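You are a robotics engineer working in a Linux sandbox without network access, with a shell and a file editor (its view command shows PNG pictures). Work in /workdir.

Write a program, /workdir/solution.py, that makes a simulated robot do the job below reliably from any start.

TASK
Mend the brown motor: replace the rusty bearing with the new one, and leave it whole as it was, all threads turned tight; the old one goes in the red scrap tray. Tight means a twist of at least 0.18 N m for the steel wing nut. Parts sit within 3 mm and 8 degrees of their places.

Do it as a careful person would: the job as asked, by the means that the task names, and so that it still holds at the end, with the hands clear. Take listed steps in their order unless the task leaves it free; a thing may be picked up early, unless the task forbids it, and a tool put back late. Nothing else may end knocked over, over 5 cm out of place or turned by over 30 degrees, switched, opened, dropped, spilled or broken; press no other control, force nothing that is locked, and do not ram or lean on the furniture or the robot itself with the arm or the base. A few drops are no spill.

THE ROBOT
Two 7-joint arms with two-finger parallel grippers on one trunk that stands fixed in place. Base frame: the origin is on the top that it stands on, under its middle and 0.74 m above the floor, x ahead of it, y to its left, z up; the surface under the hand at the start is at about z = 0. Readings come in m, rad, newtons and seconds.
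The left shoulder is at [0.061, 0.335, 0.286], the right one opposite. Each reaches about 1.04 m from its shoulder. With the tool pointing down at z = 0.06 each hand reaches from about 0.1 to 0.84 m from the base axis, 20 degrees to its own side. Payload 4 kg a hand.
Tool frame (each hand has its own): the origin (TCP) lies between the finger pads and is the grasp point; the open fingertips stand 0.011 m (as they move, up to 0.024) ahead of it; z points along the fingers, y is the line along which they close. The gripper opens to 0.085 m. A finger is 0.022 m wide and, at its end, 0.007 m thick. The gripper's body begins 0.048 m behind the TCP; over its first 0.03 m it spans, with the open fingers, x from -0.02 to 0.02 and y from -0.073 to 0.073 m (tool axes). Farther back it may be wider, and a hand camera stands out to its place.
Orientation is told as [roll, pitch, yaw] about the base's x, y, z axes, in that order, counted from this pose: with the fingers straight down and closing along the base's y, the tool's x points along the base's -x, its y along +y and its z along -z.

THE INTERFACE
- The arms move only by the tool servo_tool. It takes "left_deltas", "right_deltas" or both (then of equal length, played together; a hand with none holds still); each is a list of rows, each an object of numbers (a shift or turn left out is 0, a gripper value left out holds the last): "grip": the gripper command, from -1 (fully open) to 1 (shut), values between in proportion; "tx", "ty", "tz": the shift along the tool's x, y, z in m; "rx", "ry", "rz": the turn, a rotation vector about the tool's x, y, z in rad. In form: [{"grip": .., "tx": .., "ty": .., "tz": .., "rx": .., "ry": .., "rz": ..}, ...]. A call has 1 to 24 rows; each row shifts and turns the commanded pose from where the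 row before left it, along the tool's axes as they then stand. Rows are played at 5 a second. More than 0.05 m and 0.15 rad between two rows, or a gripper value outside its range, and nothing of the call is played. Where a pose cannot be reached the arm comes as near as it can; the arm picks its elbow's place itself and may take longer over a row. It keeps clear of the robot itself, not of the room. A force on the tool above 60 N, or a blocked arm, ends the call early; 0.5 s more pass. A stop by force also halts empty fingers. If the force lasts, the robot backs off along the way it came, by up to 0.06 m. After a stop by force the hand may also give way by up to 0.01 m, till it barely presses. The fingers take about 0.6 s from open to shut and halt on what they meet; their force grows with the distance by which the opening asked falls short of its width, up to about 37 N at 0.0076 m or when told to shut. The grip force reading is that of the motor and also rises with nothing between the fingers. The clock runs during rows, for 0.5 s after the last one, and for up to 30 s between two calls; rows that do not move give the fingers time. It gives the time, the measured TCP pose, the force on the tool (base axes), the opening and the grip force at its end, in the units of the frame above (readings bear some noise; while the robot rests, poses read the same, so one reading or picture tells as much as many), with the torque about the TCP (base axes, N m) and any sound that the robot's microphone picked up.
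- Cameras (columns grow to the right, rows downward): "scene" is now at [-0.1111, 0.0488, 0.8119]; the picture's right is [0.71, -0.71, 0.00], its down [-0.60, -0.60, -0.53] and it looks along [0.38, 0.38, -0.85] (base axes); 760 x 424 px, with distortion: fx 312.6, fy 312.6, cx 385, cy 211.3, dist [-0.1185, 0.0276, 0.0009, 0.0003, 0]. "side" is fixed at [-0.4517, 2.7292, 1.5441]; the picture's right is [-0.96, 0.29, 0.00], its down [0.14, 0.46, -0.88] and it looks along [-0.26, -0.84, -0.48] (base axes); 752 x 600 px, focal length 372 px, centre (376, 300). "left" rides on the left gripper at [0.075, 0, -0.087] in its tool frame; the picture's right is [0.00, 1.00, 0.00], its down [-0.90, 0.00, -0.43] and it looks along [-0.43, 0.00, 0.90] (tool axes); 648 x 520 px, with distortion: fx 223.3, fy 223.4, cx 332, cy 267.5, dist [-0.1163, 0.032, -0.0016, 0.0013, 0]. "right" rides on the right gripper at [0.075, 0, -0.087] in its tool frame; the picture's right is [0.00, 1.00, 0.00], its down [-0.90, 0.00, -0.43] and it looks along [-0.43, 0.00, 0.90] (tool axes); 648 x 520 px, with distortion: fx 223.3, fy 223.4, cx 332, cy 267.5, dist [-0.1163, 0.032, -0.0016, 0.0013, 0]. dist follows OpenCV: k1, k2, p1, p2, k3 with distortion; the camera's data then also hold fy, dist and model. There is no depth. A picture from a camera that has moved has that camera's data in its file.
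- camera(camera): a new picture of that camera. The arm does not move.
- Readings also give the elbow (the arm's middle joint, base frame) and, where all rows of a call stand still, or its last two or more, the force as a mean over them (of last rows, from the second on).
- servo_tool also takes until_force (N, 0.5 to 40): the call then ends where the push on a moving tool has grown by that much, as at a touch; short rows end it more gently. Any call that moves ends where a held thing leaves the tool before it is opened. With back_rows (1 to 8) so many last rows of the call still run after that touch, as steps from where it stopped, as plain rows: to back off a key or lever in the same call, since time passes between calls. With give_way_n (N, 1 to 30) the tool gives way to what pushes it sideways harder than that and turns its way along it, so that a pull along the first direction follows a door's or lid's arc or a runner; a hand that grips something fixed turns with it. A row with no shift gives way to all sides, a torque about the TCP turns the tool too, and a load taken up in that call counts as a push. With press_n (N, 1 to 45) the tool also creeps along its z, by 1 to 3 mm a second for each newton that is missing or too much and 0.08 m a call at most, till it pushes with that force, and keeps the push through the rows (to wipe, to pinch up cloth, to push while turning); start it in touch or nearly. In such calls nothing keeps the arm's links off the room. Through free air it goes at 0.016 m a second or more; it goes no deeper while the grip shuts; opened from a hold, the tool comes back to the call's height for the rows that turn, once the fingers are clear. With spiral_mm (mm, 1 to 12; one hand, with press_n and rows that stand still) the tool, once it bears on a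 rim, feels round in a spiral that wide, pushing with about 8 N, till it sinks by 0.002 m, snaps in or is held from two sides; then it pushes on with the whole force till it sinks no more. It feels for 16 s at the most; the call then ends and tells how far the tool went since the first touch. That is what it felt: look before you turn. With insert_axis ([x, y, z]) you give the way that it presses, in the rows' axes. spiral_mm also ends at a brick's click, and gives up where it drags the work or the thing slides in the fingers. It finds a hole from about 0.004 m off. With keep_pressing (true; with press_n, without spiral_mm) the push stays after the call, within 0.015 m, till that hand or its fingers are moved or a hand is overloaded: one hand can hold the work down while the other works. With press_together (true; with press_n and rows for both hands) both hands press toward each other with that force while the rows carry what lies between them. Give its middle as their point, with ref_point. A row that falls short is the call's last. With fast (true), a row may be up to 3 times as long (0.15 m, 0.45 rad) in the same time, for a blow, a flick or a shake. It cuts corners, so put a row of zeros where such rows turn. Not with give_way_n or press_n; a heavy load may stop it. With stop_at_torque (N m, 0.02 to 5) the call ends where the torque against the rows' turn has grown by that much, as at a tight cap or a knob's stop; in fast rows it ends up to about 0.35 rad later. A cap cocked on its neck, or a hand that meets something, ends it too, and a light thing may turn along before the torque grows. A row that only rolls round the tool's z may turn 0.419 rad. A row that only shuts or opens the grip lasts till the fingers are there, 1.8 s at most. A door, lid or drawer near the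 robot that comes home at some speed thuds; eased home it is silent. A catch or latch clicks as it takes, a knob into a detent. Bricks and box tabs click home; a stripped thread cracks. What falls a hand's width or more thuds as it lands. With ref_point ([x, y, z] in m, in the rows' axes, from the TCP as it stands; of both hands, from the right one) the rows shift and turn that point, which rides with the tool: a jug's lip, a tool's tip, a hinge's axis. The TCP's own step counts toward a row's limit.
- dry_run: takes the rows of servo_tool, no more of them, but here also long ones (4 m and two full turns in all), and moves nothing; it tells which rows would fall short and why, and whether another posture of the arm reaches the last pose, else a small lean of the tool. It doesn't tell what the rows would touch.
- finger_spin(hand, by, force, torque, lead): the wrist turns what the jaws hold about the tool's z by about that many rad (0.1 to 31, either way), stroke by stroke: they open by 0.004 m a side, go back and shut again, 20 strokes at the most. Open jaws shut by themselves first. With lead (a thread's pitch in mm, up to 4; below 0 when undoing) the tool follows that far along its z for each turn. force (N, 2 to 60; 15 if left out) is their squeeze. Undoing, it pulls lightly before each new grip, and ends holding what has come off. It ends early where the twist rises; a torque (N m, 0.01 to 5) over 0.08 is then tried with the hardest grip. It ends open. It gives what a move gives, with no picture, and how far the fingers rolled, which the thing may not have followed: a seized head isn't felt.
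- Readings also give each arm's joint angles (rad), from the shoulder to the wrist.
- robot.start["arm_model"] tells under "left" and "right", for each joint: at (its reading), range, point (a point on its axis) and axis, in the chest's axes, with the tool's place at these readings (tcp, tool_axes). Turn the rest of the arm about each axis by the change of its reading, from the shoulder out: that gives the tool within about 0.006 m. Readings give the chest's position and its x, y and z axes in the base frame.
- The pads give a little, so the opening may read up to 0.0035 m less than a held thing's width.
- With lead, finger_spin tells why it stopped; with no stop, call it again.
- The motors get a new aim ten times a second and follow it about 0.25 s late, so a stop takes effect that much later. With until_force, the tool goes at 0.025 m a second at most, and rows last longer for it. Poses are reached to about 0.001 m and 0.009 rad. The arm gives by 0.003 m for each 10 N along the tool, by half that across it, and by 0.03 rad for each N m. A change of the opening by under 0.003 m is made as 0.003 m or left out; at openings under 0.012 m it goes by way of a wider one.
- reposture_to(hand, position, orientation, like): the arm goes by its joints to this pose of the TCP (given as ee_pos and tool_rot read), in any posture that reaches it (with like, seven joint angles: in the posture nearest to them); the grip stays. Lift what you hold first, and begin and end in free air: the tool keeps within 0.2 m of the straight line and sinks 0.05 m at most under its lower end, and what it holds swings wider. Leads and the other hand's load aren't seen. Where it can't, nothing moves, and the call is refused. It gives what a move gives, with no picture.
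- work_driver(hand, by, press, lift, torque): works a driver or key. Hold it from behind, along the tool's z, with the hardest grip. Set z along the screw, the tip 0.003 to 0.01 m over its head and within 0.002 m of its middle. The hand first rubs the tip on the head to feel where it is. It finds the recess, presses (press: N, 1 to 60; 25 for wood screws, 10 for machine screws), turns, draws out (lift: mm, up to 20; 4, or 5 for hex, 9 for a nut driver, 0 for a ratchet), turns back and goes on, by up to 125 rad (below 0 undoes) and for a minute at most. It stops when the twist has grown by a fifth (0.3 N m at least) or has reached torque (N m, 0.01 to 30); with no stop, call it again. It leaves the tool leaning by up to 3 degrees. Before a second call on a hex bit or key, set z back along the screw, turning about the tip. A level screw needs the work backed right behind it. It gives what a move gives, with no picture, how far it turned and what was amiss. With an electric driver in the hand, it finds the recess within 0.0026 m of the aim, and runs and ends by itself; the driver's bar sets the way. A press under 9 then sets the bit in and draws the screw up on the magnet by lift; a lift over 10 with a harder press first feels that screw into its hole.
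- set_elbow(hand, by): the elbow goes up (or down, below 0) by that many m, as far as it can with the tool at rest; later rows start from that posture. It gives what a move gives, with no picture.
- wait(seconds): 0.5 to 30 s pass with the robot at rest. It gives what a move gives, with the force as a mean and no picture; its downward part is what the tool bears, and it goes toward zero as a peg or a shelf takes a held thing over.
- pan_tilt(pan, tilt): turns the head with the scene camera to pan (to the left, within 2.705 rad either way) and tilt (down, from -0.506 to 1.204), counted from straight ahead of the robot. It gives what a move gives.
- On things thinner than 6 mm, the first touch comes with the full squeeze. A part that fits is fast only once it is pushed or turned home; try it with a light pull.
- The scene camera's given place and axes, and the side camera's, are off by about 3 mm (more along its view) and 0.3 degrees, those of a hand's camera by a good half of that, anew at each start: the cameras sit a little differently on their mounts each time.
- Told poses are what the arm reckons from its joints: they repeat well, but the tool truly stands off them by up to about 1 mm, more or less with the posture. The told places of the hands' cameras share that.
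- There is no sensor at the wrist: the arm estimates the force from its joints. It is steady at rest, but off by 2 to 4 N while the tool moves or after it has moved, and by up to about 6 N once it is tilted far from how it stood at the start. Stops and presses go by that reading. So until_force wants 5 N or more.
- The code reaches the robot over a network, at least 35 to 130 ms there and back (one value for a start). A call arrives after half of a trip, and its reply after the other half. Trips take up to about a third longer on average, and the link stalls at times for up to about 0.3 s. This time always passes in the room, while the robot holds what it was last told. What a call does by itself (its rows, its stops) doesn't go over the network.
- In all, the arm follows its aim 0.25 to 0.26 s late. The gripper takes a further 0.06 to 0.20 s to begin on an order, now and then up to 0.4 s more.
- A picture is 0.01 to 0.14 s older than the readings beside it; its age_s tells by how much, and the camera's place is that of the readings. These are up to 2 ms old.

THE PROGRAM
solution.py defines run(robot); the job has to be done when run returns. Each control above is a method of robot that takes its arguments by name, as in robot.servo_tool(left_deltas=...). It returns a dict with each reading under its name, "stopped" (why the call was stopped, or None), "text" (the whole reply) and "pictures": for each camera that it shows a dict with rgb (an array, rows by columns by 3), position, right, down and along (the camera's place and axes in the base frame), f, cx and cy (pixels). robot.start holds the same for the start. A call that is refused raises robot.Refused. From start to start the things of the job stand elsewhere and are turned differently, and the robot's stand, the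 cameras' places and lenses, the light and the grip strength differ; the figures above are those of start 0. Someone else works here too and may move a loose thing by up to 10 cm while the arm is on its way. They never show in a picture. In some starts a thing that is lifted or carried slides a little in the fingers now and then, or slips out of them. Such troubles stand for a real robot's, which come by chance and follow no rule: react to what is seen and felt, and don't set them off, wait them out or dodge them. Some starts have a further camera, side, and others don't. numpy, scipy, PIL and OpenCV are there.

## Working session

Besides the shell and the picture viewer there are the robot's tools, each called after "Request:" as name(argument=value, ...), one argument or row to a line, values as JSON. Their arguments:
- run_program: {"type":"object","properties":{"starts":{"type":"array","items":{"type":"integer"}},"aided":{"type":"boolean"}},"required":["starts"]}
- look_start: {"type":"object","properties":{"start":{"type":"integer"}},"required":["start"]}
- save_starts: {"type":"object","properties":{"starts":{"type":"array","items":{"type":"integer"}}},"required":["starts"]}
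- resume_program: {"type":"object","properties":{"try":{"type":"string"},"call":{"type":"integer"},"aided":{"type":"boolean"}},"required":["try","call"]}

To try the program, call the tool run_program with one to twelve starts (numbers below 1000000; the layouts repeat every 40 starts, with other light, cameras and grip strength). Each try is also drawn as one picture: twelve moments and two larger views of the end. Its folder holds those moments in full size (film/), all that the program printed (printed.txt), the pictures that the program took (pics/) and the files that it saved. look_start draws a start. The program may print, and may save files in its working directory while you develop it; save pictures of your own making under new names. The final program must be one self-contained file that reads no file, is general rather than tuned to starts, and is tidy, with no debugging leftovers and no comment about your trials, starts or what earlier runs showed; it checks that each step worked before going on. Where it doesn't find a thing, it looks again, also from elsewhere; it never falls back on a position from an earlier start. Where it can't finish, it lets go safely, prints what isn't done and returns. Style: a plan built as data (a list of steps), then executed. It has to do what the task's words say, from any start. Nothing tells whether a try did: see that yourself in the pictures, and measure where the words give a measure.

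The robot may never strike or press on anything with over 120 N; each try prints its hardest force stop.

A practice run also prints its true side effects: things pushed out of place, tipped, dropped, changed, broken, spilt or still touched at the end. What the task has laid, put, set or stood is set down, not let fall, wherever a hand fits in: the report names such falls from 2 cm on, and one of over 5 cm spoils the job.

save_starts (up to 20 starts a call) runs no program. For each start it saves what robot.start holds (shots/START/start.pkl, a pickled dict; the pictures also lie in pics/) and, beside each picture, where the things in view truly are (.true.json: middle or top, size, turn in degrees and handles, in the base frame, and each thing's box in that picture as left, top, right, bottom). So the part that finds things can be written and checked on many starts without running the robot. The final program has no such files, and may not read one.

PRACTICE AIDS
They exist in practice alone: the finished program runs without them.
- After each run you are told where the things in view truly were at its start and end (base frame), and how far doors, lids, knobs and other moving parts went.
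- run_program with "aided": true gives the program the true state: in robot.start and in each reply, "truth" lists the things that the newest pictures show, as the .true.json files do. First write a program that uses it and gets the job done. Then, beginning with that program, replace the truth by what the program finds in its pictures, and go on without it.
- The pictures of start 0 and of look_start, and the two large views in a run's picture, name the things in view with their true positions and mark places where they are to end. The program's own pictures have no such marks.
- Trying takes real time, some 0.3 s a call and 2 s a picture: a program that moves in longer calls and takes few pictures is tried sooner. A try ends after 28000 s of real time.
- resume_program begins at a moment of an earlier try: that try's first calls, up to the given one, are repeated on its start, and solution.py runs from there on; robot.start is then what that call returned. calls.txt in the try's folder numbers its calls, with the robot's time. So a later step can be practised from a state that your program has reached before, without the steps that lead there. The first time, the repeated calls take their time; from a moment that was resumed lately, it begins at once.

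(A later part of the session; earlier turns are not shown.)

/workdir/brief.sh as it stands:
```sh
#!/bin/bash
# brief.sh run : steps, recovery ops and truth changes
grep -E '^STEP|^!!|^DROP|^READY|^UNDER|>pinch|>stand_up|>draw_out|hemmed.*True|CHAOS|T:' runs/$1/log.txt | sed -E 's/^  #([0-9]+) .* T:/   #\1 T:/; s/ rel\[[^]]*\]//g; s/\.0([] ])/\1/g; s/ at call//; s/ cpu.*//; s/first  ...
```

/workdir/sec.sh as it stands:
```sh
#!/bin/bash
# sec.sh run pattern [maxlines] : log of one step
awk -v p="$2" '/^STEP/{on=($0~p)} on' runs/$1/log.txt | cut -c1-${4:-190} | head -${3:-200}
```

Request:
run_program(
  starts=[25,26,27,28,29,31,32,33,34,35],
  aided=true,
)

```text
start 25: the program ran to its end; ended at 1191 s after 579 calls; force stops 0; side effects: none; picture: runs/021_start25/film.png
truly, at the start (base frame, m): new bearing middle [0.385, 0.42, 0.015], turned -146.0 degrees; motor top cover middle [0.484, 0.555, 0.072], turned -135.0 degrees; cream canopy middle [0.484, 0.555, 0.108], turned -135.0 degrees; steel wing nut middle [0.546, 0.494, 0.06], turned -135.0 degrees; steel wing nut middle [0.507, 0.639, 0.06], turned -135.0 degrees; steel wing nut middle [0.401, 0.533, 0.06], turned -135.0 degrees; red scrap tray top [0.251, 0.415, 0.013], turned 50.0 degrees; blue work t-shirt middle [0.258, 0.078, 0.044], its own corners (two of the hem, then the upper outer ends) [[0.186, 0.139, 0.003], [0.278, 0.084, 0.002], [0.113, 0.047, 0.012], [0.252, 0.168, 0.001]], the middle of its top edge [0.313, -0.021, 0.004], 12% lying open; ceiling fan motor middle [0.484, 0.555, 0.071], turned -135.0 degrees; ceiling fan job board middle [0.495, 0.544, 0.016], turned -135.0 degrees; red scrap tray middle [0.251, 0.415, 0.02], turned 50.0 degrees;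 bright starting coil middle [0.152, -0.11, 0.034], turned -45.0 degrees; dark running coil middle [0.103, -0.06, 0.034], turned -45.0 degrees; dark running coil middle [0.117, -0.145, 0.034], turned -45.0 degrees
truly, at the end (base frame, m): motor top cover middle [0.486, 0.556, 0.072], turned -135.0 degrees; cream canopy middle [0.486, 0.556, 0.108], turned -137.0 degrees; steel wing nut middle [0.547, 0.494, 0.06], turned 178.0 degrees; steel wing nut middle [0.508, 0.639, 0.06], turned 128.0 degrees; steel wing nut middle [0.402, 0.533, 0.06], turned 133.0 degrees; rusty bearing middle [0.255, 0.416, 0.019], turned -116.0 degrees; red scrap tray top [0.252, 0.415, 0.013], turned 50.0 degrees; ceiling fan motor middle [0.486, 0.555, 0.071], turned -135.0 degrees; ceiling fan job board middle [0.496, 0.545, 0.016], turned -135.0 degrees; blue work t-shirt middle [0.258, 0.078, 0.044], its own corners (two of the hem, then the upper outer ends) [[0.186, 0.139, 0.003], [0.278, 0.084, 0.002], [0.113, 0.047, 0.012], [0.252, 0.168, 0.001]], the middle of its top edge [0.313, -0.021, 0.004], 12% lying open; red scrap tray middle [0.252, 0.415, 0.02], turned 50.0 degrees; ceiling fan leaflet middle [0.735, 0.327, 0.133], turned -139.0 degrees; bright starting coil middle [0.152, -0.11, 0.034], turned -45.0 degrees; dark running coil middle [0.103, -0.06, 0.034], turned -45.0 degrees; dark running coil middle [0.117, -0.145, 0.034], turned -45.0 degrees
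The motor is mended.

start 26: the program ran to its end; ended at 1266 s after 614 calls; force stops 0; side effects: none; picture: runs/021_start26/film.png
truly, at the start (base frame, m): new bearing middle [0.304, 0.591, 0.015], turned -79.0 degrees; motor top cover middle [0.484, 0.555, 0.072], turned -135.0 degrees; cream canopy middle [0.484, 0.555, 0.108], turned -135.0 degrees; steel wing nut middle [0.546, 0.494, 0.06], turned -135.0 degrees; steel wing nut middle [0.507, 0.639, 0.06], turned -135.0 degrees; steel wing nut middle [0.401, 0.533, 0.06], turned -135.0 degrees; red scrap tray top [0.267, 0.421, 0.013], turned 6.0 degrees; blue work t-shirt middle [0.258, 0.078, 0.044], its own corners (two of the hem, then the upper outer ends) [[0.186, 0.139, 0.003], [0.278, 0.084, 0.002], [0.113, 0.047, 0.012], [0.252, 0.168, 0.001]], the middle of its top edge [0.313, -0.021, 0.004], 12% lying open; bright starting coil middle [0.152, -0.11, 0.034], turned -45.0 degrees; dark running coil middle [0.103, -0.06, 0.034], turned -45.0 degrees; ceiling fan motor middle [0.484, 0.555, 0.071], turned -135.0 degrees; dark running coil middle [0.117, -0.145, 0.034], turned -45.0 degrees; red scrap tray middle [0.267, 0.421, 0.02], turned 6.0 degrees; bright starting coil middle [0.067, -0.095, 0.034], turned -45.0 degrees; ceiling fan job board middle [0.495, 0.544, 0.016], turned -135.0 degrees; bright starting coil middle [0.081, -0.18, 0.034], turned -45.0 degrees
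truly, at the end (base frame, m): motor top cover middle [0.483, 0.555, 0.072], turned -136.0 degrees; cream canopy middle [0.484, 0.555, 0.108], turned -129.0 degrees; steel wing nut middle [0.544, 0.493, 0.06], turned 125.0 degrees; steel wing nut middle [0.506, 0.638, 0.06], turned 122.0 degrees; steel wing nut middle [0.399, 0.534, 0.06], turned 104.0 degrees; rusty bearing middle [0.277, 0.427, 0.019], turned -116.0 degrees; red scrap tray top [0.267, 0.421, 0.013], turned 6.0 degrees; ceiling fan motor middle [0.483, 0.555, 0.071], turned -136.0 degrees; ceiling fan job board middle [0.495, 0.544, 0.016], turned -135.0 degrees; blue work t-shirt middle [0.258, 0.078, 0.044], its own corners (two of the hem, then the upper outer ends) [[0.186, 0.139, 0.003], [0.278, 0.084, 0.002], [0.113, 0.047, 0.012], [0.252, 0.168, 0.001]], the middle of its top edge [0.313, -0.021, 0.004], 12% lying open; red scrap tray middle [0.267, 0.421, 0.02], turned 6.0 degrees; bright starting coil middle [0.152, -0.11, 0.034], turned -45.0 degrees; dark running coil middle [0.103, -0.06, 0.034], turned -45.0 degrees; ceiling fan leaflet middle [0.732, 0.339, 0.133], turned -128.0 degrees; dark running coil middle [0.117, -0.145, 0.034], turned -45.0 degrees; bright starting coil middle [0.067, -0.095, 0.034], turned -45.0 degrees
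put the canopy back: the fingers missed the canopy
The motor is mended.

start 27: the program ran to its end; ended at 1318 s after 605 calls; force stops 0; side effects: none; picture: runs/021_start27/film.png
truly, at the start (base frame, m): new bearing middle [0.367, 0.481, 0.015], turned 116.0 degrees; motor top cover middle [0.484, 0.555, 0.072], turned -135.0 degrees; cream canopy middle [0.484, 0.555, 0.108], turned -135.0 degrees; steel wing nut middle [0.546, 0.494, 0.06], turned -135.0 degrees; steel wing nut middle [0.507, 0.639, 0.06], turned -135.0 degrees; steel wing nut middle [0.401, 0.533, 0.06], turned -135.0 degrees; red scrap tray top [0.226, 0.417, 0.013], turned -135.0 degrees; blue work t-shirt middle [0.258, 0.078, 0.044], its own corners (two of the hem, then the upper outer ends) [[0.186, 0.139, 0.003], [0.278, 0.084, 0.002], [0.113, 0.047, 0.012], [0.252, 0.168, 0.001]], the middle of its top edge [0.313, -0.021, 0.004], 12% lying open; red scrap tray middle [0.226, 0.417, 0.02], turned -135.0 degrees; ceiling fan motor middle [0.484, 0.555, 0.071], turned -135.0 degrees; bright starting coil middle [0.152, -0.11, 0.034], turned -45.0 degrees; ceiling fan job board middle [0.495, 0.544, 0.016], turned -135.0 degrees; dark running coil middle [0.103, -0.06, 0.034], turned -45.0 degrees
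truly, at the end (base frame, m): new bearing middle [0.482, 0.555, 0.074], turned 115.0 degrees; motor top cover middle [0.483, 0.556, 0.072], turned -136.0 degrees; cream canopy middle [0.483, 0.555, 0.108], turned -136.0 degrees; steel wing nut middle [0.542, 0.493, 0.06], turned 121.0 degrees; steel wing nut middle [0.507, 0.638, 0.06], turned 119.0 degrees; steel wing nut middle [0.398, 0.535, 0.06], turned 121.0 degrees; rusty bearing middle [0.229, 0.418, 0.019], turned -115.0 degrees; red scrap tray top [0.226, 0.418, 0.013], turned -135.0 degrees; ceiling fan motor middle [0.482, 0.555, 0.071], turned -136.0 degrees; ceiling fan job board middle [0.495, 0.545, 0.016], turned -135.0 degrees; blue work t-shirt middle [0.258, 0.078, 0.044], its own corners (two of the hem, then the upper outer ends) [[0.186, 0.139, 0.003], [0.278, 0.084, 0.002], [0.113, 0.047, 0.012], [0.252, 0.168, 0.001]], the middle of its top edge [0.313, -0.021, 0.004], 12% lying open; red scrap tray middle [0.226, 0.418, 0.02], turned -135.0 degrees; ceiling fan leaflet middle [0.695, 0.29, 0.133], turned -144.0 degrees; bright starting coil middle [0.152, -0.11, 0.034], turned -45.0 degrees; dark running coil middle [0.103, -0.06, 0.034], turned -45.0 degrees
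The motor is mended.

start 28: the program ran to its end; ended at 1478 s after 810 calls; force stops 0; side effects: none; picture: runs/021_start28/film.png
truly, at the start (base frame, m): new bearing middle [0.322, 0.632, 0.01], turned 155.0 degrees; motor top cover middle [0.484, 0.555, 0.072], turned -135.0 degrees; cream canopy middle [0.484, 0.555, 0.108], turned -135.0 degrees; steel wing nut middle [0.546, 0.494, 0.06], turned -135.0 degrees; steel wing nut middle [0.507, 0.639, 0.06], turned -135.0 degrees; steel wing nut middle [0.401, 0.533, 0.06], turned -135.0 degrees; red scrap tray top [0.226, 0.417, 0.013], turned -135.0 degrees; blue work t-shirt middle [0.258, 0.079, 0.044], its own corners (two of the hem, then the upper outer ends) [[0.186, 0.139, 0.003], [0.278, 0.084, 0.002], [0.113, 0.047, 0.012], [0.251, 0.169, 0.001]], the middle of its top edge [0.313, -0.021, 0.004], 12% lying open; ceiling fan motor middle [0.484, 0.555, 0.071], turned -135.0 degrees; ceiling fan job board middle [0.495, 0.544, 0.016], turned -135.0 degrees; bright starting coil middle [0.152, -0.11, 0.034], turned -45.0 degrees; dark running coil middle [0.103, -0.06, 0.034], turned -45.0 degrees; red scrap tray middle [0.226, 0.417, 0.02], turned -135.0 degrees; dark running coil middle [0.117, -0.145, 0.034], turned -45.0 degrees; bright starting coil middle [0.067, -0.095, 0.034], turned -45.0 degrees; ceiling fan leaflet middle [0.721, 0.354, 0.133], turned -136.0 degrees
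truly, at the end (base frame, m): new bearing middle [0.481, 0.555, 0.074], turned 154.0 degrees; motor top cover middle [0.481, 0.556, 0.072], turned -136.0 degrees; cream canopy middle [0.482, 0.556, 0.108], turned -136.0 degrees; steel wing nut middle [0.542, 0.493, 0.06], turned 110.0 degrees; steel wing nut middle [0.505, 0.639, 0.06], turned 116.0 degrees; steel wing nut middle [0.398, 0.534, 0.06], turned 114.0 degrees; rusty bearing middle [0.232, 0.419, 0.019], turned -116.0 degrees; red scrap tray top [0.226, 0.417, 0.013], turned -135.0 degrees; ceiling fan motor middle [0.481, 0.555, 0.071], turned -136.0 degrees; ceiling fan job board middle [0.494, 0.545, 0.016], turned -135.0 degrees; blue work t-shirt middle [0.258, 0.079, 0.044], its own corners (two of the hem, then the upper outer ends) [[0.186, 0.139, 0.003], [0.278, 0.084, 0.002], [0.113, 0.047, 0.012], [0.251, 0.169, 0.001]], the middle of its top edge [0.313, -0.021, 0.004], 12% lying open; bright starting coil middle [0.152, -0.11, 0.034], turned -45.0 degrees; red scrap tray middle [0.226, 0.417, 0.02], turned -135.0 degrees; ceiling fan leaflet middle [0.721, 0.354, 0.133], turned -136.0 degrees; dark running coil middle [0.103, -0.06, 0.034], turned -45.0 degrees; dark running coil middle [0.117, -0.145, 0.034], turned -45.0 degrees
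fit the new bearing: the fingers missed the new bearing
put the cover back: the fingers missed the cover
The motor is mended.

start 29: the program ran to its end; ended at 1310 s after 609 calls; force stops 0; side effects: none; picture: runs/021_start29/film.png
truly, at the start (base frame, m): new bearing middle [0.586, 0.462, 0.015], turned -148.0 degrees; motor top cover middle [0.484, 0.555, 0.072], turned -135.0 degrees; cream canopy middle [0.484, 0.555, 0.108], turned -135.0 degrees; steel wing nut middle [0.546, 0.494, 0.06], turned -135.0 degrees; steel wing nut middle [0.507, 0.639, 0.06], turned -135.0 degrees; steel wing nut middle [0.401, 0.533, 0.06], turned -135.0 degrees; red scrap tray top [0.303, 0.411, 0.013], turned -12.0 degrees; blue work t-shirt middle [0.258, 0.078, 0.044], its own corners (two of the hem, then the upper outer ends) [[0.186, 0.139, 0.003], [0.278, 0.084, 0.002], [0.113, 0.047, 0.012], [0.252, 0.168, 0.001]], the middle of its top edge [0.313, -0.021, 0.004], 12% lying open; ceiling fan motor middle [0.484, 0.555, 0.071], turned -135.0 degrees; ceiling fan job board middle [0.495, 0.544, 0.016], turned -135.0 degrees; red scrap tray middle [0.303, 0.411, 0.02], turned -12.0 degrees; bright starting coil middle [0.152, -0.11, 0.034], turned -45.0 degrees; dark running coil middle [0.103, -0.06, 0.034], turned -45.0 degrees
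truly, at the end (base frame, m): new bearing middle [0.485, 0.555, 0.074], turned -150.0 degrees; motor top cover middle [0.485, 0.555, 0.072], turned -135.0 degrees; cream canopy middle [0.484, 0.555, 0.108], turned -137.0 degrees; steel wing nut middle [0.546, 0.494, 0.06], turned 111.0 degrees; steel wing nut middle [0.507, 0.638, 0.06], turned 108.0 degrees; steel wing nut middle [0.401, 0.532, 0.06], turned 116.0 degrees; rusty bearing middle [0.31, 0.412, 0.019], turned -114.0 degrees; red scrap tray top [0.304, 0.411, 0.013], turned -12.0 degrees; ceiling fan motor middle [0.484, 0.555, 0.071], turned -135.0 degrees; ceiling fan job board middle [0.496, 0.545, 0.016], turned -135.0 degrees; blue work t-shirt middle [0.258, 0.078, 0.044], its own corners (two of the hem, then the upper outer ends) [[0.186, 0.139, 0.003], [0.278, 0.084, 0.002], [0.113, 0.047, 0.012], [0.252, 0.168, 0.001]], the middle of its top edge [0.313, -0.021, 0.004], 12% lying open; red scrap tray middle [0.304, 0.411, 0.02], turned -12.0 degrees; ceiling fan leaflet middle [0.711, 0.314, 0.133], turned -139.0 degrees; bright starting coil middle [0.152, -0.11, 0.034], turned -45.0 degrees; dark running coil middle [0.103, -0.06, 0.034], turned -45.0 degrees
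The motor is mended.

start 31: the program ran to its end; ended at 1237 s after 627 calls; force stops 0; side effects: none; picture: runs/021_start31/film.png
truly, at the start (base frame, m): new bearing middle [0.352, 0.633, 0.015], turned 127.0 degrees; motor top cover middle [0.484, 0.555, 0.072], turned -135.0 degrees; cream canopy middle [0.484, 0.555, 0.108], turned -135.0 degrees; steel wing nut middle [0.546, 0.494, 0.06], turned -135.0 degrees; steel wing nut middle [0.507, 0.639, 0.06], turned -135.0 degrees; steel wing nut middle [0.401, 0.533, 0.06], turned -135.0 degrees; red scrap tray top [0.226, 0.417, 0.013], turned -135.0 degrees; blue work t-shirt middle [0.258, 0.078, 0.044], its own corners (two of the hem, then the upper outer ends) [[0.186, 0.139, 0.003], [0.278, 0.084, 0.002], [0.113, 0.047, 0.012], [0.252, 0.168, 0.001]], the middle of its top edge [0.313, -0.021, 0.004], 12% lying open; bright starting coil middle [0.152, -0.11, 0.034], turned -45.0 degrees; dark running coil middle [0.103, -0.06, 0.034], turned -45.0 degrees; ceiling fan motor middle [0.484, 0.555, 0.071], turned -135.0 degrees; dark running coil middle [0.117, -0.145, 0.034], turned -45.0 degrees; ceiling fan job board middle [0.495, 0.544, 0.016], turned -135.0 degrees; red scrap tray middle [0.226, 0.417, 0.02], turned -135.0 degrees; bright starting coil middle [0.067, -0.095, 0.034], turned -45.0 degrees
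truly, at the end (base frame, m): new bearing middle [0.484, 0.555, 0.074], turned 117.0 degrees; motor top cover middle [0.484, 0.555, 0.072], turned -135.0 degrees; cream canopy middle [0.485, 0.555, 0.108], turned -135.0 degrees; steel wing nut middle [0.546, 0.494, 0.06], turned 120.0 degrees; steel wing nut middle [0.507, 0.638, 0.06], turned 118.0 degrees; steel wing nut middle [0.401, 0.532, 0.06], turned 122.0 degrees; rusty bearing middle [0.232, 0.416, 0.019], turned -119.0 degrees; red scrap tray top [0.227, 0.417, 0.013], turned -135.0 degrees; ceiling fan motor middle [0.485, 0.554, 0.071], turned -135.0 degrees; ceiling fan job board middle [0.495, 0.544, 0.016], turned -135.0 degrees; blue work t-shirt middle [0.258, 0.078, 0.044], its own corners (two of the hem, then the upper outer ends) [[0.186, 0.139, 0.003], [0.278, 0.084, 0.002], [0.113, 0.047, 0.012], [0.252, 0.168, 0.001]], the middle of its top edge [0.313, -0.021, 0.004], 12% lying open; red scrap tray middle [0.227, 0.417, 0.02], turned -135.0 degrees; ceiling fan leaflet middle [0.688, 0.305, 0.133], turned -131.0 degrees; bright starting coil middle [0.152, -0.11, 0.034], turned -45.0 degrees; dark running coil middle [0.103, -0.06, 0.034], turned -45.0 degrees; dark running coil middle [0.117, -0.145, 0.034], turned -45.0 degrees
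fit the new bearing: stopped in row 4 (left hand): the held thing left the tool; the commanded pose is now the
freeing the hand: the new bearing slipped out
The motor is mended.

start 32: the program ran to its end; ended at 1628 s after 917 calls; force stops 0; side effects: none; picture: runs/021_start32/film.png
truly, at the start (base frame, m): new bearing middle [0.407, 0.675, 0.015], turned -179.0 degrees; motor top cover middle [0.484, 0.555, 0.072], turned -135.0 degrees; cream canopy middle [0.484, 0.555, 0.108], turned -135.0 degrees; steel wing nut middle [0.546, 0.494, 0.06], turned -135.0 degrees; steel wing nut middle [0.507, 0.639, 0.06], turned -135.0 degrees; steel wing nut middle [0.401, 0.533, 0.06], turned -135.0 degrees; red scrap tray top [0.226, 0.417, 0.013], turned -135.0 degrees; blue work t-shirt middle [0.258, 0.078, 0.044], its own corners (two of the hem, then the upper outer ends) [[0.186, 0.139, 0.003], [0.278, 0.084, 0.002], [0.113, 0.047, 0.012], [0.252, 0.168, 0.001]], the middle of its top edge [0.313, -0.021, 0.004], 12% lying open; ceiling fan motor middle [0.484, 0.555, 0.071], turned -135.0 degrees; ceiling fan job board middle [0.495, 0.544, 0.016], turned -135.0 degrees; bright starting coil middle [0.152, -0.11, 0.034], turned -45.0 degrees; red scrap tray middle [0.226, 0.417, 0.02], turned -135.0 degrees; dark running coil middle [0.103, -0.06, 0.034], turned -45.0 degrees; dark running coil middle [0.117, -0.145, 0.034], turned -45.0 degrees; bright starting coil middle [0.067, -0.095, 0.034], turned -45.0 degrees
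truly, at the end (base frame, m): motor top cover middle [0.483, 0.556, 0.072], turned -136.0 degrees; cream canopy middle [0.483, 0.556, 0.108], turned -136.0 degrees; steel wing nut middle [0.542, 0.493, 0.06], turned 122.0 degrees; steel wing nut middle [0.507, 0.638, 0.06], turned 116.0 degrees; steel wing nut middle [0.399, 0.535, 0.06], turned -50.0 degrees; rusty bearing middle [0.232, 0.422, 0.019], turned -113.0 degrees; red scrap tray top [0.226, 0.417, 0.013], turned -135.0 degrees; ceiling fan motor middle [0.483, 0.555, 0.071], turned -136.0 degrees; ceiling fan job board middle [0.495, 0.545, 0.016], turned -135.0 degrees; blue work t-shirt middle [0.258, 0.078, 0.044], its own corners (two of the hem, then the upper outer ends) [[0.186, 0.139, 0.003], [0.278, 0.084, 0.002], [0.113, 0.047, 0.012], [0.252, 0.168, 0.001]], the middle of its top edge [0.313, -0.021, 0.004], 12% lying open; red scrap tray middle [0.226, 0.417, 0.02], turned -135.0 degrees; bright starting coil middle [0.152, -0.11, 0.034], turned -45.0 degrees; ceiling fan leaflet middle [0.724, 0.302, 0.133], turned -126.0 degrees; dark running coil middle [0.103, -0.06, 0.034], turned -45.0 degrees; dark running coil middle [0.117, -0.145, 0.034], turned -45.0 degrees; bright starting coil middle [0.067, -0.095, 0.034], turned -45.0 degrees
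fit the new bearing: the fingers missed the new bearing
fit the new bearing: the fingers missed the new bearing
fit the new bearing: the fingers missed the new bearing
The motor is mended.

start 33: the program ran to its end; ended at 1300 s after 673 calls; force stops 0; side effects: none; picture: runs/021_start33/film.png
truly, at the start (base frame, m): new bearing middle [0.421, 0.681, 0.015], turned 55.0 degrees; motor top cover middle [0.484, 0.555, 0.072], turned -135.0 degrees; cream canopy middle [0.484, 0.555, 0.108], turned -135.0 degrees; steel wing nut middle [0.546, 0.494, 0.06], turned -135.0 degrees; steel wing nut middle [0.507, 0.639, 0.06], turned -135.0 degrees; steel wing nut middle [0.401, 0.533, 0.06], turned -135.0 degrees; red scrap tray top [0.226, 0.417, 0.013], turned -135.0 degrees; blue work t-shirt middle [0.258, 0.078, 0.044], its own corners (two of the hem, then the upper outer ends) [[0.186, 0.139, 0.003], [0.278, 0.084, 0.002], [0.113, 0.047, 0.012], [0.252, 0.168, 0.001]], the middle of its top edge [0.313, -0.021, 0.004], 12% lying open; ceiling fan motor middle [0.484, 0.555, 0.071], turned -135.0 degrees; ceiling fan job board middle [0.495, 0.544, 0.016], turned -135.0 degrees; red scrap tray middle [0.226, 0.417, 0.02], turned -135.0 degrees; bright starting coil middle [0.152, -0.11, 0.034], turned -45.0 degrees; dark running coil middle [0.103, -0.06, 0.034], turned -45.0 degrees; dark running coil middle [0.117, -0.145, 0.034], turned -45.0 degrees; bright starting coil middle [0.067, -0.095, 0.034], turned -45.0 degrees
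truly, at the end (base frame, m): new bearing middle [0.483, 0.556, 0.074], turned 53.0 degrees; motor top cover middle [0.484, 0.556, 0.072], turned -137.0 degrees; cream canopy middle [0.483, 0.556, 0.108], turned -138.0 degrees; steel wing nut middle [0.542, 0.493, 0.06], turned 115.0 degrees; steel wing nut middle [0.508, 0.639, 0.06], turned -54.0 degrees; steel wing nut middle [0.399, 0.536, 0.06], turned 167.0 degrees; rusty bearing middle [0.234, 0.418, 0.019], turned -118.0 degrees; red scrap tray top [0.226, 0.417, 0.013], turned -135.0 degrees; ceiling fan motor middle [0.483, 0.556, 0.071], turned -137.0 degrees; ceiling fan job board middle [0.495, 0.544, 0.016], turned -135.0 degrees; blue work t-shirt middle [0.258, 0.078, 0.044], its own corners (two of the hem, then the upper outer ends) [[0.186, 0.139, 0.003], [0.278, 0.084, 0.002], [0.113, 0.047, 0.012], [0.252, 0.168, 0.001]], the middle of its top edge [0.313, -0.021, 0.004], 12% lying open; red scrap tray middle [0.226, 0.417, 0.02], turned -135.0 degrees; bright starting coil middle [0.152, -0.11, 0.034], turned -45.0 degrees; dark running coil middle [0.103, -0.06, 0.034], turned -45.0 degrees; ceiling fan leaflet middle [0.722, 0.296, 0.133], turned -150.0 degrees; dark running coil middle [0.117, -0.145, 0.034], turned -45.0 degrees
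take the cover off: stopped in row 6 (left hand): the held thing left the tool; the commanded pose is now the 
freeing the hand: the cover slipped out
put the canopy back: the fingers missed the canopy
The motor is mended.

start 34: the program ran to its end; ended at 1232 s after 609 calls; force stops 0; side effects: none; picture: runs/021_start34/film.png
truly, at the start (base frame, m): new bearing middle [0.341, 0.485, 0.015], turned 55.0 degrees; motor top cover middle [0.484, 0.555, 0.072], turned -135.0 degrees; cream canopy middle [0.484, 0.555, 0.108], turned -135.0 degrees; steel wing nut middle [0.546, 0.494, 0.06], turned -135.0 degrees; steel wing nut middle [0.507, 0.639, 0.06], turned -135.0 degrees; steel wing nut middle [0.401, 0.533, 0.06], turned -135.0 degrees; red scrap tray top [0.226, 0.417, 0.013], turned -135.0 degrees; blue work t-shirt middle [0.258, 0.078, 0.044], its own corners (two of the hem, then the upper outer ends) [[0.186, 0.139, 0.003], [0.278, 0.084, 0.002], [0.113, 0.047, 0.012], [0.252, 0.168, 0.001]], the middle of its top edge [0.313, -0.021, 0.004], 12% lying open; ceiling fan motor middle [0.484, 0.555, 0.071], turned -135.0 degrees; ceiling fan job board middle [0.495, 0.544, 0.016], turned -135.0 degrees; bright starting coil middle [0.152, -0.11, 0.034], turned -45.0 degrees; dark running coil middle [0.103, -0.06, 0.034], turned -45.0 degrees; red scrap tray middle [0.226, 0.417, 0.02], turned -135.0 degrees
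truly, at the end (base frame, m): new bearing middle [0.484, 0.555, 0.074], turned 53.0 degrees; motor top cover middle [0.484, 0.555, 0.072], turned -136.0 degrees; cream canopy middle [0.484, 0.555, 0.108], turned -136.0 degrees; steel wing nut middle [0.544, 0.493, 0.06], turned 138.0 degrees; steel wing nut middle [0.507, 0.638, 0.06], turned 123.0 degrees; steel wing nut middle [0.4, 0.534, 0.06], turned 111.0 degrees; rusty bearing middle [0.234, 0.42, 0.019], turned -117.0 degrees; red scrap tray top [0.226, 0.417, 0.013], turned -135.0 degrees; ceiling fan motor middle [0.484, 0.555, 0.071], turned -136.0 degrees; ceiling fan job board middle [0.495, 0.545, 0.016], turned -135.0 degrees; blue work t-shirt middle [0.258, 0.078, 0.044], its own corners (two of the hem, then the upper outer ends) [[0.186, 0.139, 0.003], [0.278, 0.084, 0.002], [0.113, 0.047, 0.012], [0.252, 0.168, 0.001]], the middle of its top edge [0.313, -0.021, 0.004], 12% lying open; red scrap tray middle [0.226, 0.417, 0.02], turned -135.0 degrees; ceiling fan leaflet middle [0.697, 0.286, 0.133], turned -126.0 degrees; bright starting coil middle [0.152, -0.11, 0.034], turned -45.0 degrees; dark running coil middle [0.103, -0.06, 0.034], turned -45.0 degrees
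The motor is mended.

start 35: the program ran to its end; ended at 1245 s after 650 calls; force stops 1, the hardest at 60 N; side effects: none; picture: runs/021_start35/film.png
truly, at the start (base frame, m): new bearing middle [0.61, 0.455, 0.015], turned 79.0 degrees; motor top cover middle [0.484, 0.555, 0.072], turned -135.0 degrees; cream canopy middle [0.484, 0.555, 0.108], turned -135.0 degrees; steel wing nut middle [0.546, 0.494, 0.06], turned -135.0 degrees; steel wing nut middle [0.507, 0.639, 0.06], turned -135.0 degrees; steel wing nut middle [0.401, 0.533, 0.06], turned -135.0 degrees; red scrap tray top [0.234, 0.446, 0.013], turned 17.0 degrees; blue work t-shirt middle [0.258, 0.078, 0.044], its own corners (two of the hem, then the upper outer ends) [[0.186, 0.139, 0.003], [0.278, 0.084, 0.002], [0.113, 0.047, 0.012], [0.252, 0.168, 0.001]], the middle of its top edge [0.313, -0.021, 0.004], 12% lying open; bright starting coil middle [0.152, -0.11, 0.034], turned -45.0 degrees; ceiling fan motor middle [0.484, 0.555, 0.071], turned -135.0 degrees; dark running coil middle [0.103, -0.06, 0.034], turned -45.0 degrees; dark running coil middle [0.117, -0.145, 0.034], turned -45.0 degrees; ceiling fan job board middle [0.495, 0.544, 0.016], turned -135.0 degrees; bright starting coil middle [0.067, -0.095, 0.034], turned -45.0 degrees; red scrap tray middle [0.234, 0.446, 0.02], turned 17.0 degrees; bright starting coil middle [0.081, -0.18, 0.034], turned -45.0 degrees
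truly, at the end (base frame, m): new bearing middle [0.483, 0.556, 0.074], turned 78.0 degrees; motor top cover middle [0.483, 0.556, 0.072], turned -136.0 degrees; cream canopy middle [0.484, 0.556, 0.108], turned -137.0 degrees; steel wing nut middle [0.544, 0.494, 0.06], turned 114.0 degrees; steel wing nut middle [0.506, 0.639, 0.06], turned 124.0 degrees; steel wing nut middle [0.399, 0.534, 0.06], turned 108.0 degrees; rusty bearing middle [0.238, 0.453, 0.019], turned -111.0 degrees; red scrap tray top [0.234, 0.447, 0.013], turned 17.0 degrees; ceiling fan motor middle [0.483, 0.556, 0.071], turned -135.0 degrees; ceiling fan job board middle [0.495, 0.545, 0.016], turned -135.0 degrees; blue work t-shirt middle [0.258, 0.078, 0.044], its own corners (two of the hem, then the upper outer ends) [[0.186, 0.139, 0.003], [0.278, 0.084, 0.002], [0.113, 0.047, 0.012], [0.252, 0.168, 0.001]], the middle of its top edge [0.313, -0.021, 0.004], 12% lying open; red scrap tray middle [0.234, 0.447, 0.02], turned 17.0 degrees; bright starting coil middle [0.152, -0.11, 0.034], turned -45.0 degrees; ceiling fan leaflet middle [0.738, 0.359, 0.133], turned -130.0 degrees; dark running coil middle [0.103, -0.06, 0.034], turned -45.0 degrees; dark running coil middle [0.117, -0.145, 0.034], turned -45.0 degrees
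turn the second wing nut tight: stopped in row 12 (left hand): the force on the tool passed its limit at 60 N 
The motor is mended.
```

```bash
cd /workdir; ./sec.sh 021_start35 'second wing nut tight' 120 170
```

```text
STEP turn the second wing nut tight at call 468 cpu 63
  #469 873s 1r  [399.7 532.2 119.3] r2,-5,2.817 F-1,0,1 M-0.19 o24.1  
  #470 874s 6r  [408.2 553.2 175.6] r0,-3,-3.110 F-3,-0,1 M-0.16 o24.1  
  #472 PIC v63
 =best_match (v63) . 0.0171 [483.0 555.6 48.0] 0.0200 0.0010 -> P([483.0 555.6 48.0] t0.0@0 s0.76 h0)
 =fit_edges (v63) . P([483.0 555.6 48.0] t0.0@0 s0.76 h0) 2 -> P([482.9 555.4 48.0] t0.0@0 s0.99 h0)
 =threefold_angle v63 . [482.9 555.4 59.0] -> (1.3160 1.1754)
  #473 878s 6r  [324.8 530.0 175.3] r0,-3,-3.110 F-2,1,1 M-0.13 o24.1  
  #475 PIC v64
 =fit_shape v64 . [399.6 532.5 57.0] 0.0060 -> P([399.8 532.7 57.0] t0.0@68 s0.84 h68)
 =grip_yaw second wing nut P([399.8 532.7 57.0] t0.0@68 s0.84 h68) -> -3.5284
 >close_on second wing nut P([399.8 532.7 57.0] t0.0@68 s0.84 h68) -3.5284
  #476 880s 1r  [324.9 530.0 175.3] r0,-3,-3.110 F-2,1,1 M-0.14 o24.1  
  #477 881s 3r  [325.3 529.9 175.8] r2,-1,2.754 F-2,-0,1 M-0.14 o24.1  
  #478 883s 6r  [400.1 532.9 106.5] r2,-1,2.754 F-2,-1,2 M-0.06 o24.1  
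 >settle [399.8 532.7 106.5] .
  #479 885s 6r until_=8 [399.6 532.5 81.6] r2,-3,2.754 F-3,-1,1 M0.08 o24.1  
 >settle [399.8 532.7 81.5] .
  #480 886s 1r  [399.5 532.1 81.7] r2,-1,2.754 F-4,-2,1 M0.11 o12.9  
  #481 887s 3r stop_a=0.33 [399.6 532.2 81.5] r0,2,1.604 F-1,-0,1 M0.04 o12.9  
  #482 892s 13r  [399.5 532.9 81.7] r-2,0,-1.532 F-2,2,1 M-0.05 o12.9  
  #483 895s 8r stop_a=0.33 [399.5 531.5 81.1] r2,2,1.594 F-1,-6,1 M0.05 o12.9  
  #484 900s 13r  [399.5 532.0 81.0] r-6,0,-1.544 F-3,0,1 M0.10 o12.9  
  #485 903s 8r stop_a=0.33 [399.7 532.7 80.2] r2,-2,1.602 F-4,1,-1 M-0.01 o12.9  
  #486 908s 13r  [399.5 532.4 80.9] r-5,0,-1.539 F-4,0,0 M0.05 o12.9  
  #487 910s 8r stop_a=0.33 [399.3 532.5 80.0] r3,-3,1.604 F-2,-1,-0 M0.10 o12.9  
  #488 915s 13r  [399.2 532.8 80.1] r-2,-5,-1.536 F-2,1,2 M0.04 o12.9  
  #489 918s 8r stop_a=0.33 [399.4 532.6 79.3] r0,0,1.594 F0,-2,0 M0.01 o12.9  
  #490 922s 13r  [399.3 532.5 79.7] r0,-2,-1.539 F-1,1,-0 M0.03 o12.9  
  #491 924s 8r stop_a=0.33 [399.3 533.4 79.5] r2,-2,1.595 F-3,-0,0 M-0.09 o12.6  
  #492 929s 13r  [399.3 533.0 79.7] r-5,1,-1.543 F-2,1,3 M0.00 o11.8  
  #493 932s 8r stop_a=0.33 [399.3 532.7 79.0] r2,-2,1.602 F-5,-1,0 M-0.02 o11.8  
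  #494 937s 13r  [399.5 532.1 79.1] r-5,0,-1.534 F-4,-0,3 M0.05 o11.8  
  #495 939s 8r stop_a=0.33 [399.3 533.6 78.2] r4,-7,1.599 F-2,2,2 M-0.03 o11.8  
  #496 944s 13r  [399.4 532.7 78.1] r-3,2,-1.544 F-3,-2,4 M0.11 o11.8  
  #497 947s 8r stop_a=0.33 [399.3 533.5 77.5] r2,-4,1.594 F-4,-4,-0 M-0.02 o11.8  
  #498 951s 13r  [399.2 533.3 79.5] r0,-3,-1.538 F-5,-1,6 M-0.21 o11.8  
  #499 956s 8r stop_a=0.33 [399.2 533.8 78.7] r4,-4,1.605 F-3,4,6 M0.00 o11.8  
  #500 960s 13r  [400.2 533.2 81.2] r0,-1,-1.538 F-2,0,0 M-0.04 o24.4 stopped in row 12 (left hand): the force on the tool passed its limit at 60 N (the reading ['stops s
!! turn the second wing nut tight: stopped in row 12 (left hand): the force on the tool passed its limit at 60 N (the readings are from after the stop); the commanded pos
 >recover 
  #502 962s 1r  [399.5 533.5 80.9] r-4,-2,-1.529 F-3,0,1 M0.06 o36.3  ['stops so far: 1, the hardest at 60 N']
  #503 964s 5r  [400.1 533.0 174.9] r0,-2,-1.531 F-1,-1,0 M-0.17 o36.3  ['stops so far: 1, the hardest at 60 N']
  #504 966s 5r  [400.3 533.8 174.9] r2,0,-3.114 F-2,1,-0 M-0.25 o36.3  ['stops so far: 1, the hardest at 60 N']
  #505 967s 4r  [408.0 552.5 175.0] r4,-2,-3.110 F-1,0,0 M-0.07 o36.3  ['stops so far: 1, the hardest at 60 N']
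  #507 PIC v65
 =best_match (v65) . 0.0171 [482.9 555.4 48.0] 0.0200 0.0010 -> P([482.9 556.4 48.0] t0.0@0 s0.76 h0)
 =fit_edges (v65) . P([482.9 556.4 48.0] t0.0@0 s0.76 h0) 2 -> P([482.7 556.0 48.0] t0.0@0 s0.98 h0)
 =threefold_angle v65 . [482.7 556.0 59.0] -> (1.3025 1.2554)
  #508 971s 6r  [324.6 531.7 175.2] r4,-2,-3.110 F-1,0,0 M-0.13 o36.3  ['stops so far: 1, the hardest at 60 N']
  #510 PIC v66
 =fit_shape v66 . [399.1 534.2 52.3] 0.0060 -> P([398.9 534.4 52.3] t0.0@0 s0.84 h24)
 =grip_yaw second wing nut P([398.9 534.4 52.3] t0.0@0 s0.84 h24) -> -4.2888
 >close_on second wing nut P([398.9 534.4 52.3] t0.0@0 s0.84 h24) -4.2888
  #511 973s 1r  [324.7 531.7 175.1] r4,-2,-3.110 F-1,0,0 M-0.12 o24.4  ['stops so far: 1, the hardest at 60 N']
  #512 975s 4r  [324.3 531.8 175.2] r0,2,1.993 F-1,2,1 M-0.05 o24.4  ['stops so far: 1, the hardest at 60 N']
  #513 977s 6r  [399.6 534.3 103.1] r2,2,1.995 F-2,0,2 M0.04 o24.4  ['stops so far: 1, the hardest at 60 N']
 >settle [398.9 534.4 103.0] .
  #514 978s 6r until_=8 [399.0 533.5 79.0] r2,2,1.995 F-2,-0,2 M0.08 o24.1  ['stops so far: 1, the hardest at 60 N']
 >settle [398.9 534.4 78.0] .
  #515 979s 2r  [398.9 533.8 78.8] r2,3,1.993 F-3,-2,3 M0.06 o24.1  ['stops so far: 1, the hardest at 60 N']
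  #516 980s 1r  [398.9 534.5 78.0] r5,3,1.995 F-4,0,2 M0.01 o12.9  ['stops so far: 1, the hardest at 60 N']
  #517 981s 1r stop_a=0.33 [399.2 534.5 77.9] r2,5,1.599 F-3,-1,2 M0.06 o12.9  ['stops so far: 1, the hardest at 60 N']
  #518 986s 13r  [399.1 534.6 79.6] r0,-5,-1.534 F-4,-1,7 M-0.04 o12.9  ['stops so far: 1, the hardest at 60 N']
  #519 988s 8r stop_a=0.33 [399.4 532.6 78.6] r2,2,1.594 F-2,-2,4 M0.00 o12.9  ['stops so far: 1, the hardest at 60 N']
  #520 992s 13r  [399.0 533.8 78.9] r0,0,-1.543 F-3,-1,10 M0.04 o12.9  ['stops so far: 1, the hardest at 60 N']
  #521 998s 23r stop_a=0.33 [399.2 533.8 78.5] r-2,0,1.608 F-5,0,7 M0.07 o12.9  ['stops so far: 1, the hardest at 60 N']
  #522 1003s 13r  [399.1 533.4 76.0] r0,4,-1.543 F-2,-1,2 M-0.04 o12.9  ['stops so far: 1, the hardest at 60 N']
  #523 1008s 23r stop_a=0.33 [399.3 533.4 75.5] r2,-3,2.096 F-0,0,0 M-0.14 o11.8 stopped in row 20 (left hand): the torque grew by the amount asked; the commanded pose is
 >pull_tight second wing nut
  #524 1009s 1r  [399.3 533.5 75.5] r2,-3,2.049 F0,1,0 M0.34 o11.8  ['stops so far: 1, the hardest at 60 N']
  #525 1010s 1r  [399.2 533.6 75.5] r3,-2,1.988 F-1,1,0 M0.35 o12.6  ['stops so far: 1, the hardest at 60 N']
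  #526 1011s 1r  [399.2 533.6 75.5] r4,-2,1.929 F-0,2,1 M0.23 o12.6  ['stops so far: 1, the hardest at 60 N']
  #527 1012s 1r  [399.2 533.6 75.5] r4,-2,1.869 F-1,-1,0 M0.27 o12.6  ['stops so far: 1, the hardest at 60 N']
  #528 1012s 1r  [399.2 533.7 75.5] r5,0,1.815 F-1,0,-0 M0.41 o12.6  ['stops so far: 1, the hardest at 60 N']
  #529 1013s 1r  [399.2 533.7 75.5] r5,0,1.752 F-0,-2,1 M0.39 o12.9  ['stops so far: 1, the hardest at 60 N']
  #530 1014s 1r  [399.2 533.7 75.5] r5,0,1.695 F-0,-0,-1 M0.40 o12.9  ['stops so far: 1, the hardest at 60 N']
  #531 1015s 1r  [399.2 533.8 75.5] r5,0,1.635 F0,-0,-1 M0.33 o12.9  ['stops so far: 1, the hardest at 60 N'] T:ceimot[483.0 555.0 71.0]t0y-136 rel[83.8 21.2 -4.5]
  #532 1016s 1r  [399.1 533.8 75.5] r5,-1,1.578 F-0,-1,0 M0.49 o12.9  ['stops so far: 1, the hardest at 60 N']
  #533 1016s 1r  [399.1 533.9 75.5] r6,-2,1.518 F-0,-2,1 M0.33 o12.9  ['stops so far: 1, the hardest at 60 N']
  #534 1017s 1r  [399.1 533.9 75.5] r5,-2,1.459 F-2,1,0 M0.72 o13.3  ['stops so far: 1, the hardest at 60 N']
  #535 1018s 1r  [398.9 533.1 75.4] r7,0,1.440 F-4,-1,1 M-0.09 o23.7  ['stops so far: 1, the hardest at 60 N']
  #536 1019s 2r  [399.3 533.6 105.6] r5,-2,1.440 F-2,-1,1 M-0.16 o23.7  ['stops so far: 1, the hardest at 60 N']
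```

```bash
cd /workdir && ./brief.sh 021_start32 | sed -n 1,200p | grep -v 'ste.*nut' | cut -c1-150 | head -80
```

```text
STEP find the motor 0
STEP take the canopy off 33
STEP take the nut off 57
STEP take the second wing nut off 104
STEP take the third wing nut off 157
   #186 T:ceimot[483 554 71]t0y-136
STEP make room for the cover 205
STEP take the cover off 212
   #232 T:rusbea[482 554 74]t0y-136
STEP lay the rusty bearing in the red tray 235
   #252 T:rusbea[200 404 141]t6y-110
   #255 T:rusbea[231 421 40]t11y-110
   #256 T:rusbea[232 421 20]t5y-112
   #257 T:rusbea[232 422 19]t0y-113
STEP fit the new bearing 262
 >stand_up new bearing P([534.6 519.8 68.5] t90.0@153 s0.50 h153)
 >pinch new bearing P([534.6 519.8 68.5] t90.0@153 s0.50 h153) -3.6152 0.6100
!! fit the new bearing: the fingers missed the new bearing
 >stand_up new bearing P([534.1 519.6 68.5] t90.0@151 s0.50 h151)
 >pinch new bearing P([534.1 519.6 68.5] t90.0@151 s0.50 h151) -3.6402 0.6100
!! fit the new bearing: the fingers missed the new bearing
 >stand_up new bearing P([534.8 520.3 68.5] t90.0@153 s0.50 h153)
 >pinch new bearing P([534.8 520.3 68.5] t90.0@153 s0.50 h153) -3.6152 0.6100
!! fit the new bearing: the fingers missed the new bearing
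   #622 T:newbea[483 554 74]t1y-172
STEP put the cover back 633
STEP set the nut on its stud 674
STEP turn the nut tight 696
STEP set the second wing nut on its stud 743
STEP turn the second wing nut tight 766
   #790 T:ceimot[482 555 71]t0y-137
STEP set the third wing nut on its stud 807
STEP turn the third wing nut tight 829
   #853 T:ceimot[483 555 71]t0y-136
STEP put the canopy back 871
!! The motor is mended.
```

```bash
cd /workdir && for r in runs/021_start*; do echo $r; awk '/^STEP/{s=$0} / 13r /{ split($0,a,"F"); split(a[2],b,"[, ]"); if (b[3]+0>=5) print "   ",substr(s,6,30),substr($0,1,80)}' $r/log.txt | head -12; done
```

```text
runs/021_start25
runs/021_start26
runs/021_start27
runs/021_start28
runs/021_start29
    take the second wing nut off a   #118 241s 13r  [401.3 534.5 78.6] r0,-4,1.499 F1,-0,5 M-0.03 o12.0  
    take the second wing nut off a   #122 256s 13r  [401.3 532.7 78.4] r2,-1,1.496 F-2,0,6 M0.02 o12.0  
runs/021_start31
runs/021_start32
    turn the second wing nut tight   #797 1376s 13r  [398.3 534.7 79.0] r0,2,-1.554 F-2,-1,5 M0.04 o11.9  
runs/021_start33
runs/021_start34
    turn the third wing nut tight    #544 1103s 13r  [543.5 493.3 81.3] r7,2,-1.419 F-1,-0,6 M-0.13 o12.8  
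runs/021_start35
    turn the second wing nut tight   #498 951s 13r  [399.2 533.3 79.5] r0,-3,-1.538 F-5,-1,6 M-0.21 o11.8  
    turn the second wing nut tight   #518 986s 13r  [399.1 534.6 79.6] r0,-5,-1.534 F-4,-1,7 M-0.04 o12.9  ['stops 
    turn the second wing nut tight   #520 992s 13r  [399.0 533.8 78.9] r0,0,-1.543 F-3,-1,10 M0.04 o12.9  ['stops s
```

```bash
cd /workdir && ./sec.sh 021_start32 'fit the new' 2000 150 | grep -v '^  #[0-9]* [0-9]*s' | head -70
```

```text
STEP fit the new bearing at call 262 cpu 25
 >locate new bearing
  #265 PIC v31
 =best_match (v31) . 0.0110 [379.7 432.7 354.9] 0.2200 0.0010 {0.0484, 0.126, 0.0648, 0.068, 0.009} -> P([237.7 421.7 9.0] t0.0@0 s0.40 h0)
  #268 PIC v32
  #271 PIC v33
 =best_match (v32 v33) . 0.0110 [237.7 421.7 9.0] 0.0250 0.0010 . -> P([237.7 421.7 9.0] t0.0@0 s0.17 h0)
 =best_match (v32 v33) . 0.0110 [237.7 421.7 9.0] 0.0040 0.0004 [6.0 9.0 12.0] . -> P([237.3 425.5 9.6] t28.6@-90 s0.19 h0)
 =best_match (v32 v33) . 0.0110 [237.3 420.3 8.2] 0.0040 0.0004 . ([-0.0 -479.4 877.6]) -> P([236.9 425.5 7.6] t28.6@-90 s0.20 h0)
 =best_match (v31) . 0.0110 [379.7 432.7 354.9] 0.2200 0.0010 (0.0090 0.0510) -> P([436.7 512.7 51.0] t0.0@0 s0.60 h0)
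 =fit_shape v31 . [436.7 512.7 51.0] 0.0080 -> P([423.9 518.8 68.5] t90.0@30 s0.52 h30)
 =best_match (v31) . 0.0110 [379.7 432.7 354.9] 0.2200 0.0010 (0.0090 0.0510) -> P([460.7 496.7 51.0] t0.0@0 s0.59 h0)
 =fit_shape v31 . [460.7 496.7 51.0] 0.0080 -> P([464.4 488.8 68.5] t90.0@76 s0.51 h76)
 =best_match (v31) . 0.0110 [379.7 432.7 354.9] 0.2200 0.0010 (0.0090 0.0510) -> P([487.7 494.7 51.0] t0.0@0 s0.56 h0)
 =fit_shape v31 . [487.7 494.7 51.0] 0.0080 -> P([480.0 487.2 68.5] t90.0@91 s0.58 h91)
 =best_match (v31) . 0.0110 [379.7 432.7 354.9] 0.2200 0.0010 (0.0090 0.0510) -> P([469.7 554.7 51.0] t0.0@0 s0.52 h0)
 =fit_shape v31 . [469.7 554.7 51.0] 0.0080 -> P([472.3 558.8 51.0] t0.0@0 s0.47 h-3)
 =best_match (v31) . 0.0110 [379.7 432.7 354.9] 0.2200 0.0010 (0.0090 0.0510) -> P([427.7 528.7 51.0] t0.0@0 s0.51 h0)
 =fit_shape v31 . [427.7 528.7 51.0] 0.0080 -> P([423.9 518.8 68.5] t90.0@30 s0.52 h30)
  #274 PIC v34
 =fit_shape v34 . [479.8 492.7 51.0] 0.0200 -> P([499.4 493.0 68.5] t90.0@109 s0.44 h109)
  #277 PIC v35
 =fit_shape v35 . [497.6 498.2 51.0] 0.0200 -> P([511.7 497.9 68.5] t90.0@120 s0.45 h120)
  #280 PIC v36
 =fit_shape v36 . [508.9 502.7 51.0] 0.0200 -> P([533.1 517.6 68.5] t90.0@149 s0.50 h149)
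  #283 PIC v37
 =best_match (v37) . 0.0000 [483.4 554.8 48.4] 0.0200 0.0010 -> P([482.4 553.8 48.4] t0.0@0 s1.22 h0)
 =fit_edges (v37) . P([482.4 553.8 48.4] t0.0@0 s1.22 h0) 2 -> P([482.4 554.2 48.4] t0.0@0 s1.00 h0)
 >locate new bearing
  #286 PIC v38
 =best_match (v38) . 0.0110 [531.8 518.2 260.4] 0.1200 0.0010 {0.0484, 0.126, 0.0648, 0.068, 0.009} -> P([455.8 573.2 48.4] t0.0@0 s0.48 h0)
  #289 PIC v39
  #292 PIC v40
 =best_match (v39 v40) . 0.0110 [455.8 573.2 48.4] 0.0250 0.0010 . -> P([466.8 568.2 41.0] t0.0@0 s0.29 h0)
 =best_match (v39 v40) . 0.0110 [466.8 568.2 41.0] 0.0040 0.0004 [38.0 41.0 44.0] . -> P([467.2 575.2 40.3] t28.6@-90 s0.44 h0)
 =best_match (v39 v40) . 0.0110 [467.2 569.9 39.0] 0.0040 0.0004 . ([-0.0 -479.4 877.6]) -> P([467.2 575.2 40.3] t28.6@-90 s0.44 h0)
 =fit_edges (v39 v40) . P([467.2 575.2 40.3] t28.6@-90 s0.44 h0) 5 -> P([466.7 570.9 39.6] t9.1@-62 s0.24 h0)
 =best_match (v38) . 0.0110 [531.8 518.2 260.4] 0.1200 0.0010 (0.0090 0.0510) -> P([447.8 514.2 51.0] t0.0@0 s0.61 h0)
 =fit_shape v38 . [447.8 514.2 51.0] 0.0080 -> P([452.1 507.5 68.5] t90.0@49 s0.51 h49)
 =best_match (v38) . 0.0110 [531.8 518.2 260.4] 0.1200 0.0010 (0.0090 0.0510) -> P([470.8 500.2 51.0] t0.0@0 s0.58 h0)
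 =fit_shape v38 . [470.8 500.2 51.0] 0.0080 -> P([473.9 495.8 68.5] t90.0@74 s0.59 h74)
 =best_match (v38) . 0.0110 [531.8 518.2 260.4] 0.1200 0.0010 (0.0090 0.0510) -> P([522.8 513.2 51.0] t0.0@0 s0.55 h0)
 =fit_shape v38 . [522.8 513.2 51.0] 0.0080 -> P([527.2 508.2 68.5] t90.0@132 s0.45 h132)
 =best_match (v38) . 0.0110 [531.8 518.2 260.4] 0.1200 0.0010 (0.0090 0.0510) -> P([499.8 500.2 51.0] t0.0@0 s0.55 h0)
 =fit_shape v38 . [499.8 500.2 51.0] 0.0080 -> P([492.0 493.5 68.5] t90.0@93 s0.56 h93)
 =best_match (v38) . 0.0110 [531.8 518.2 260.4] 0.1200 0.0010 (0.0090 0.0510) -> P([537.8 538.2 51.0] t0.0@0 s0.55 h0)
 =fit_shape v38 . [537.8 538.2 51.0] 0.0080 -> P([542.7 532.6 68.5] t90.0@162 s0.44 h162)
  #295 PIC v41
 =fit_shape v41 . [475.4 501.0 51.0] 0.0200 -> P([498.5 494.0 68.5] t90.0@109 s0.50 h109)
  #298 PIC v42
 =fit_shape v42 . [496.7 499.2 51.0] 0.0200 -> P([513.0 499.0 68.5] t90.0@121 s0.46 h121)
  #301 PIC v43
 =fit_shape v43 . [510.2 503.7 51.0] 0.0200 -> P([534.6 519.8 68.5] t90.0@153 s0.50 h153)
 >stand_up new bearing P([534.6 519.8 68.5] t90.0@153 s0.50 h153)
  #302 DRY 'every row is in reach'
 >pinch new bearing P([534.6 519.8 68.5] t90.0@153 s0.50 h153) -3.6152 0.6100
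 >settle [565.1 504.1 130.7] .
 >settle [534.6 519.8 81.5] .
!! fit the new bearing: the fingers missed the new bearing
 >recover 
 >locate new bearing
  #317 PIC v44
 =best_match (v44) . 0.0110 [533.9 520.2 260.0] 0.1200 0.0010 {0.0484, 0.126, 0.0648, 0.068, 0.009} -> P([462.9 565.2 68.0] t0.0@0 s0.45 h0)
  #320 PIC v45
  #323 PIC v46
 =best_match (v45 v46) . 0.0110 [462.9 565.2 68.0] 0.0250 0.0010 . -> P([467.9 547.2 57.0] t0.0@0 s0.26 h0)
 =best_match (v45 v46) . 0.0110 [467.9 547.2 57.0] 0.0040 0.0004 [54.0 57.0 60.0] . -> P([467.5 546.8 57.0] t0.0@0 s0.27 h0)
 =best_match (v45 v46) . 0.0110 [467.5 546.8 57.0] 0.0040 0.0004 . ([0.0 0.0 1000.0]) -> P([467.9 546.8 58.0] t0.0@0 s0.27 h0)
 =fit_edges (v45 v46) . P([467.9 546.8 58.0] t0.0@0 s0.27 h0) 5 -> P([466.3 542.2 58.2] t31.2@74 s0.31 h0)
 =best_match (v44) . 0.0110 [533.9 520.2 260.0] 0.1200 0.0010 (0.0090 0.0510) -> P([446.9 514.2 51.0] t0.0@0 s0.61 h0)
```

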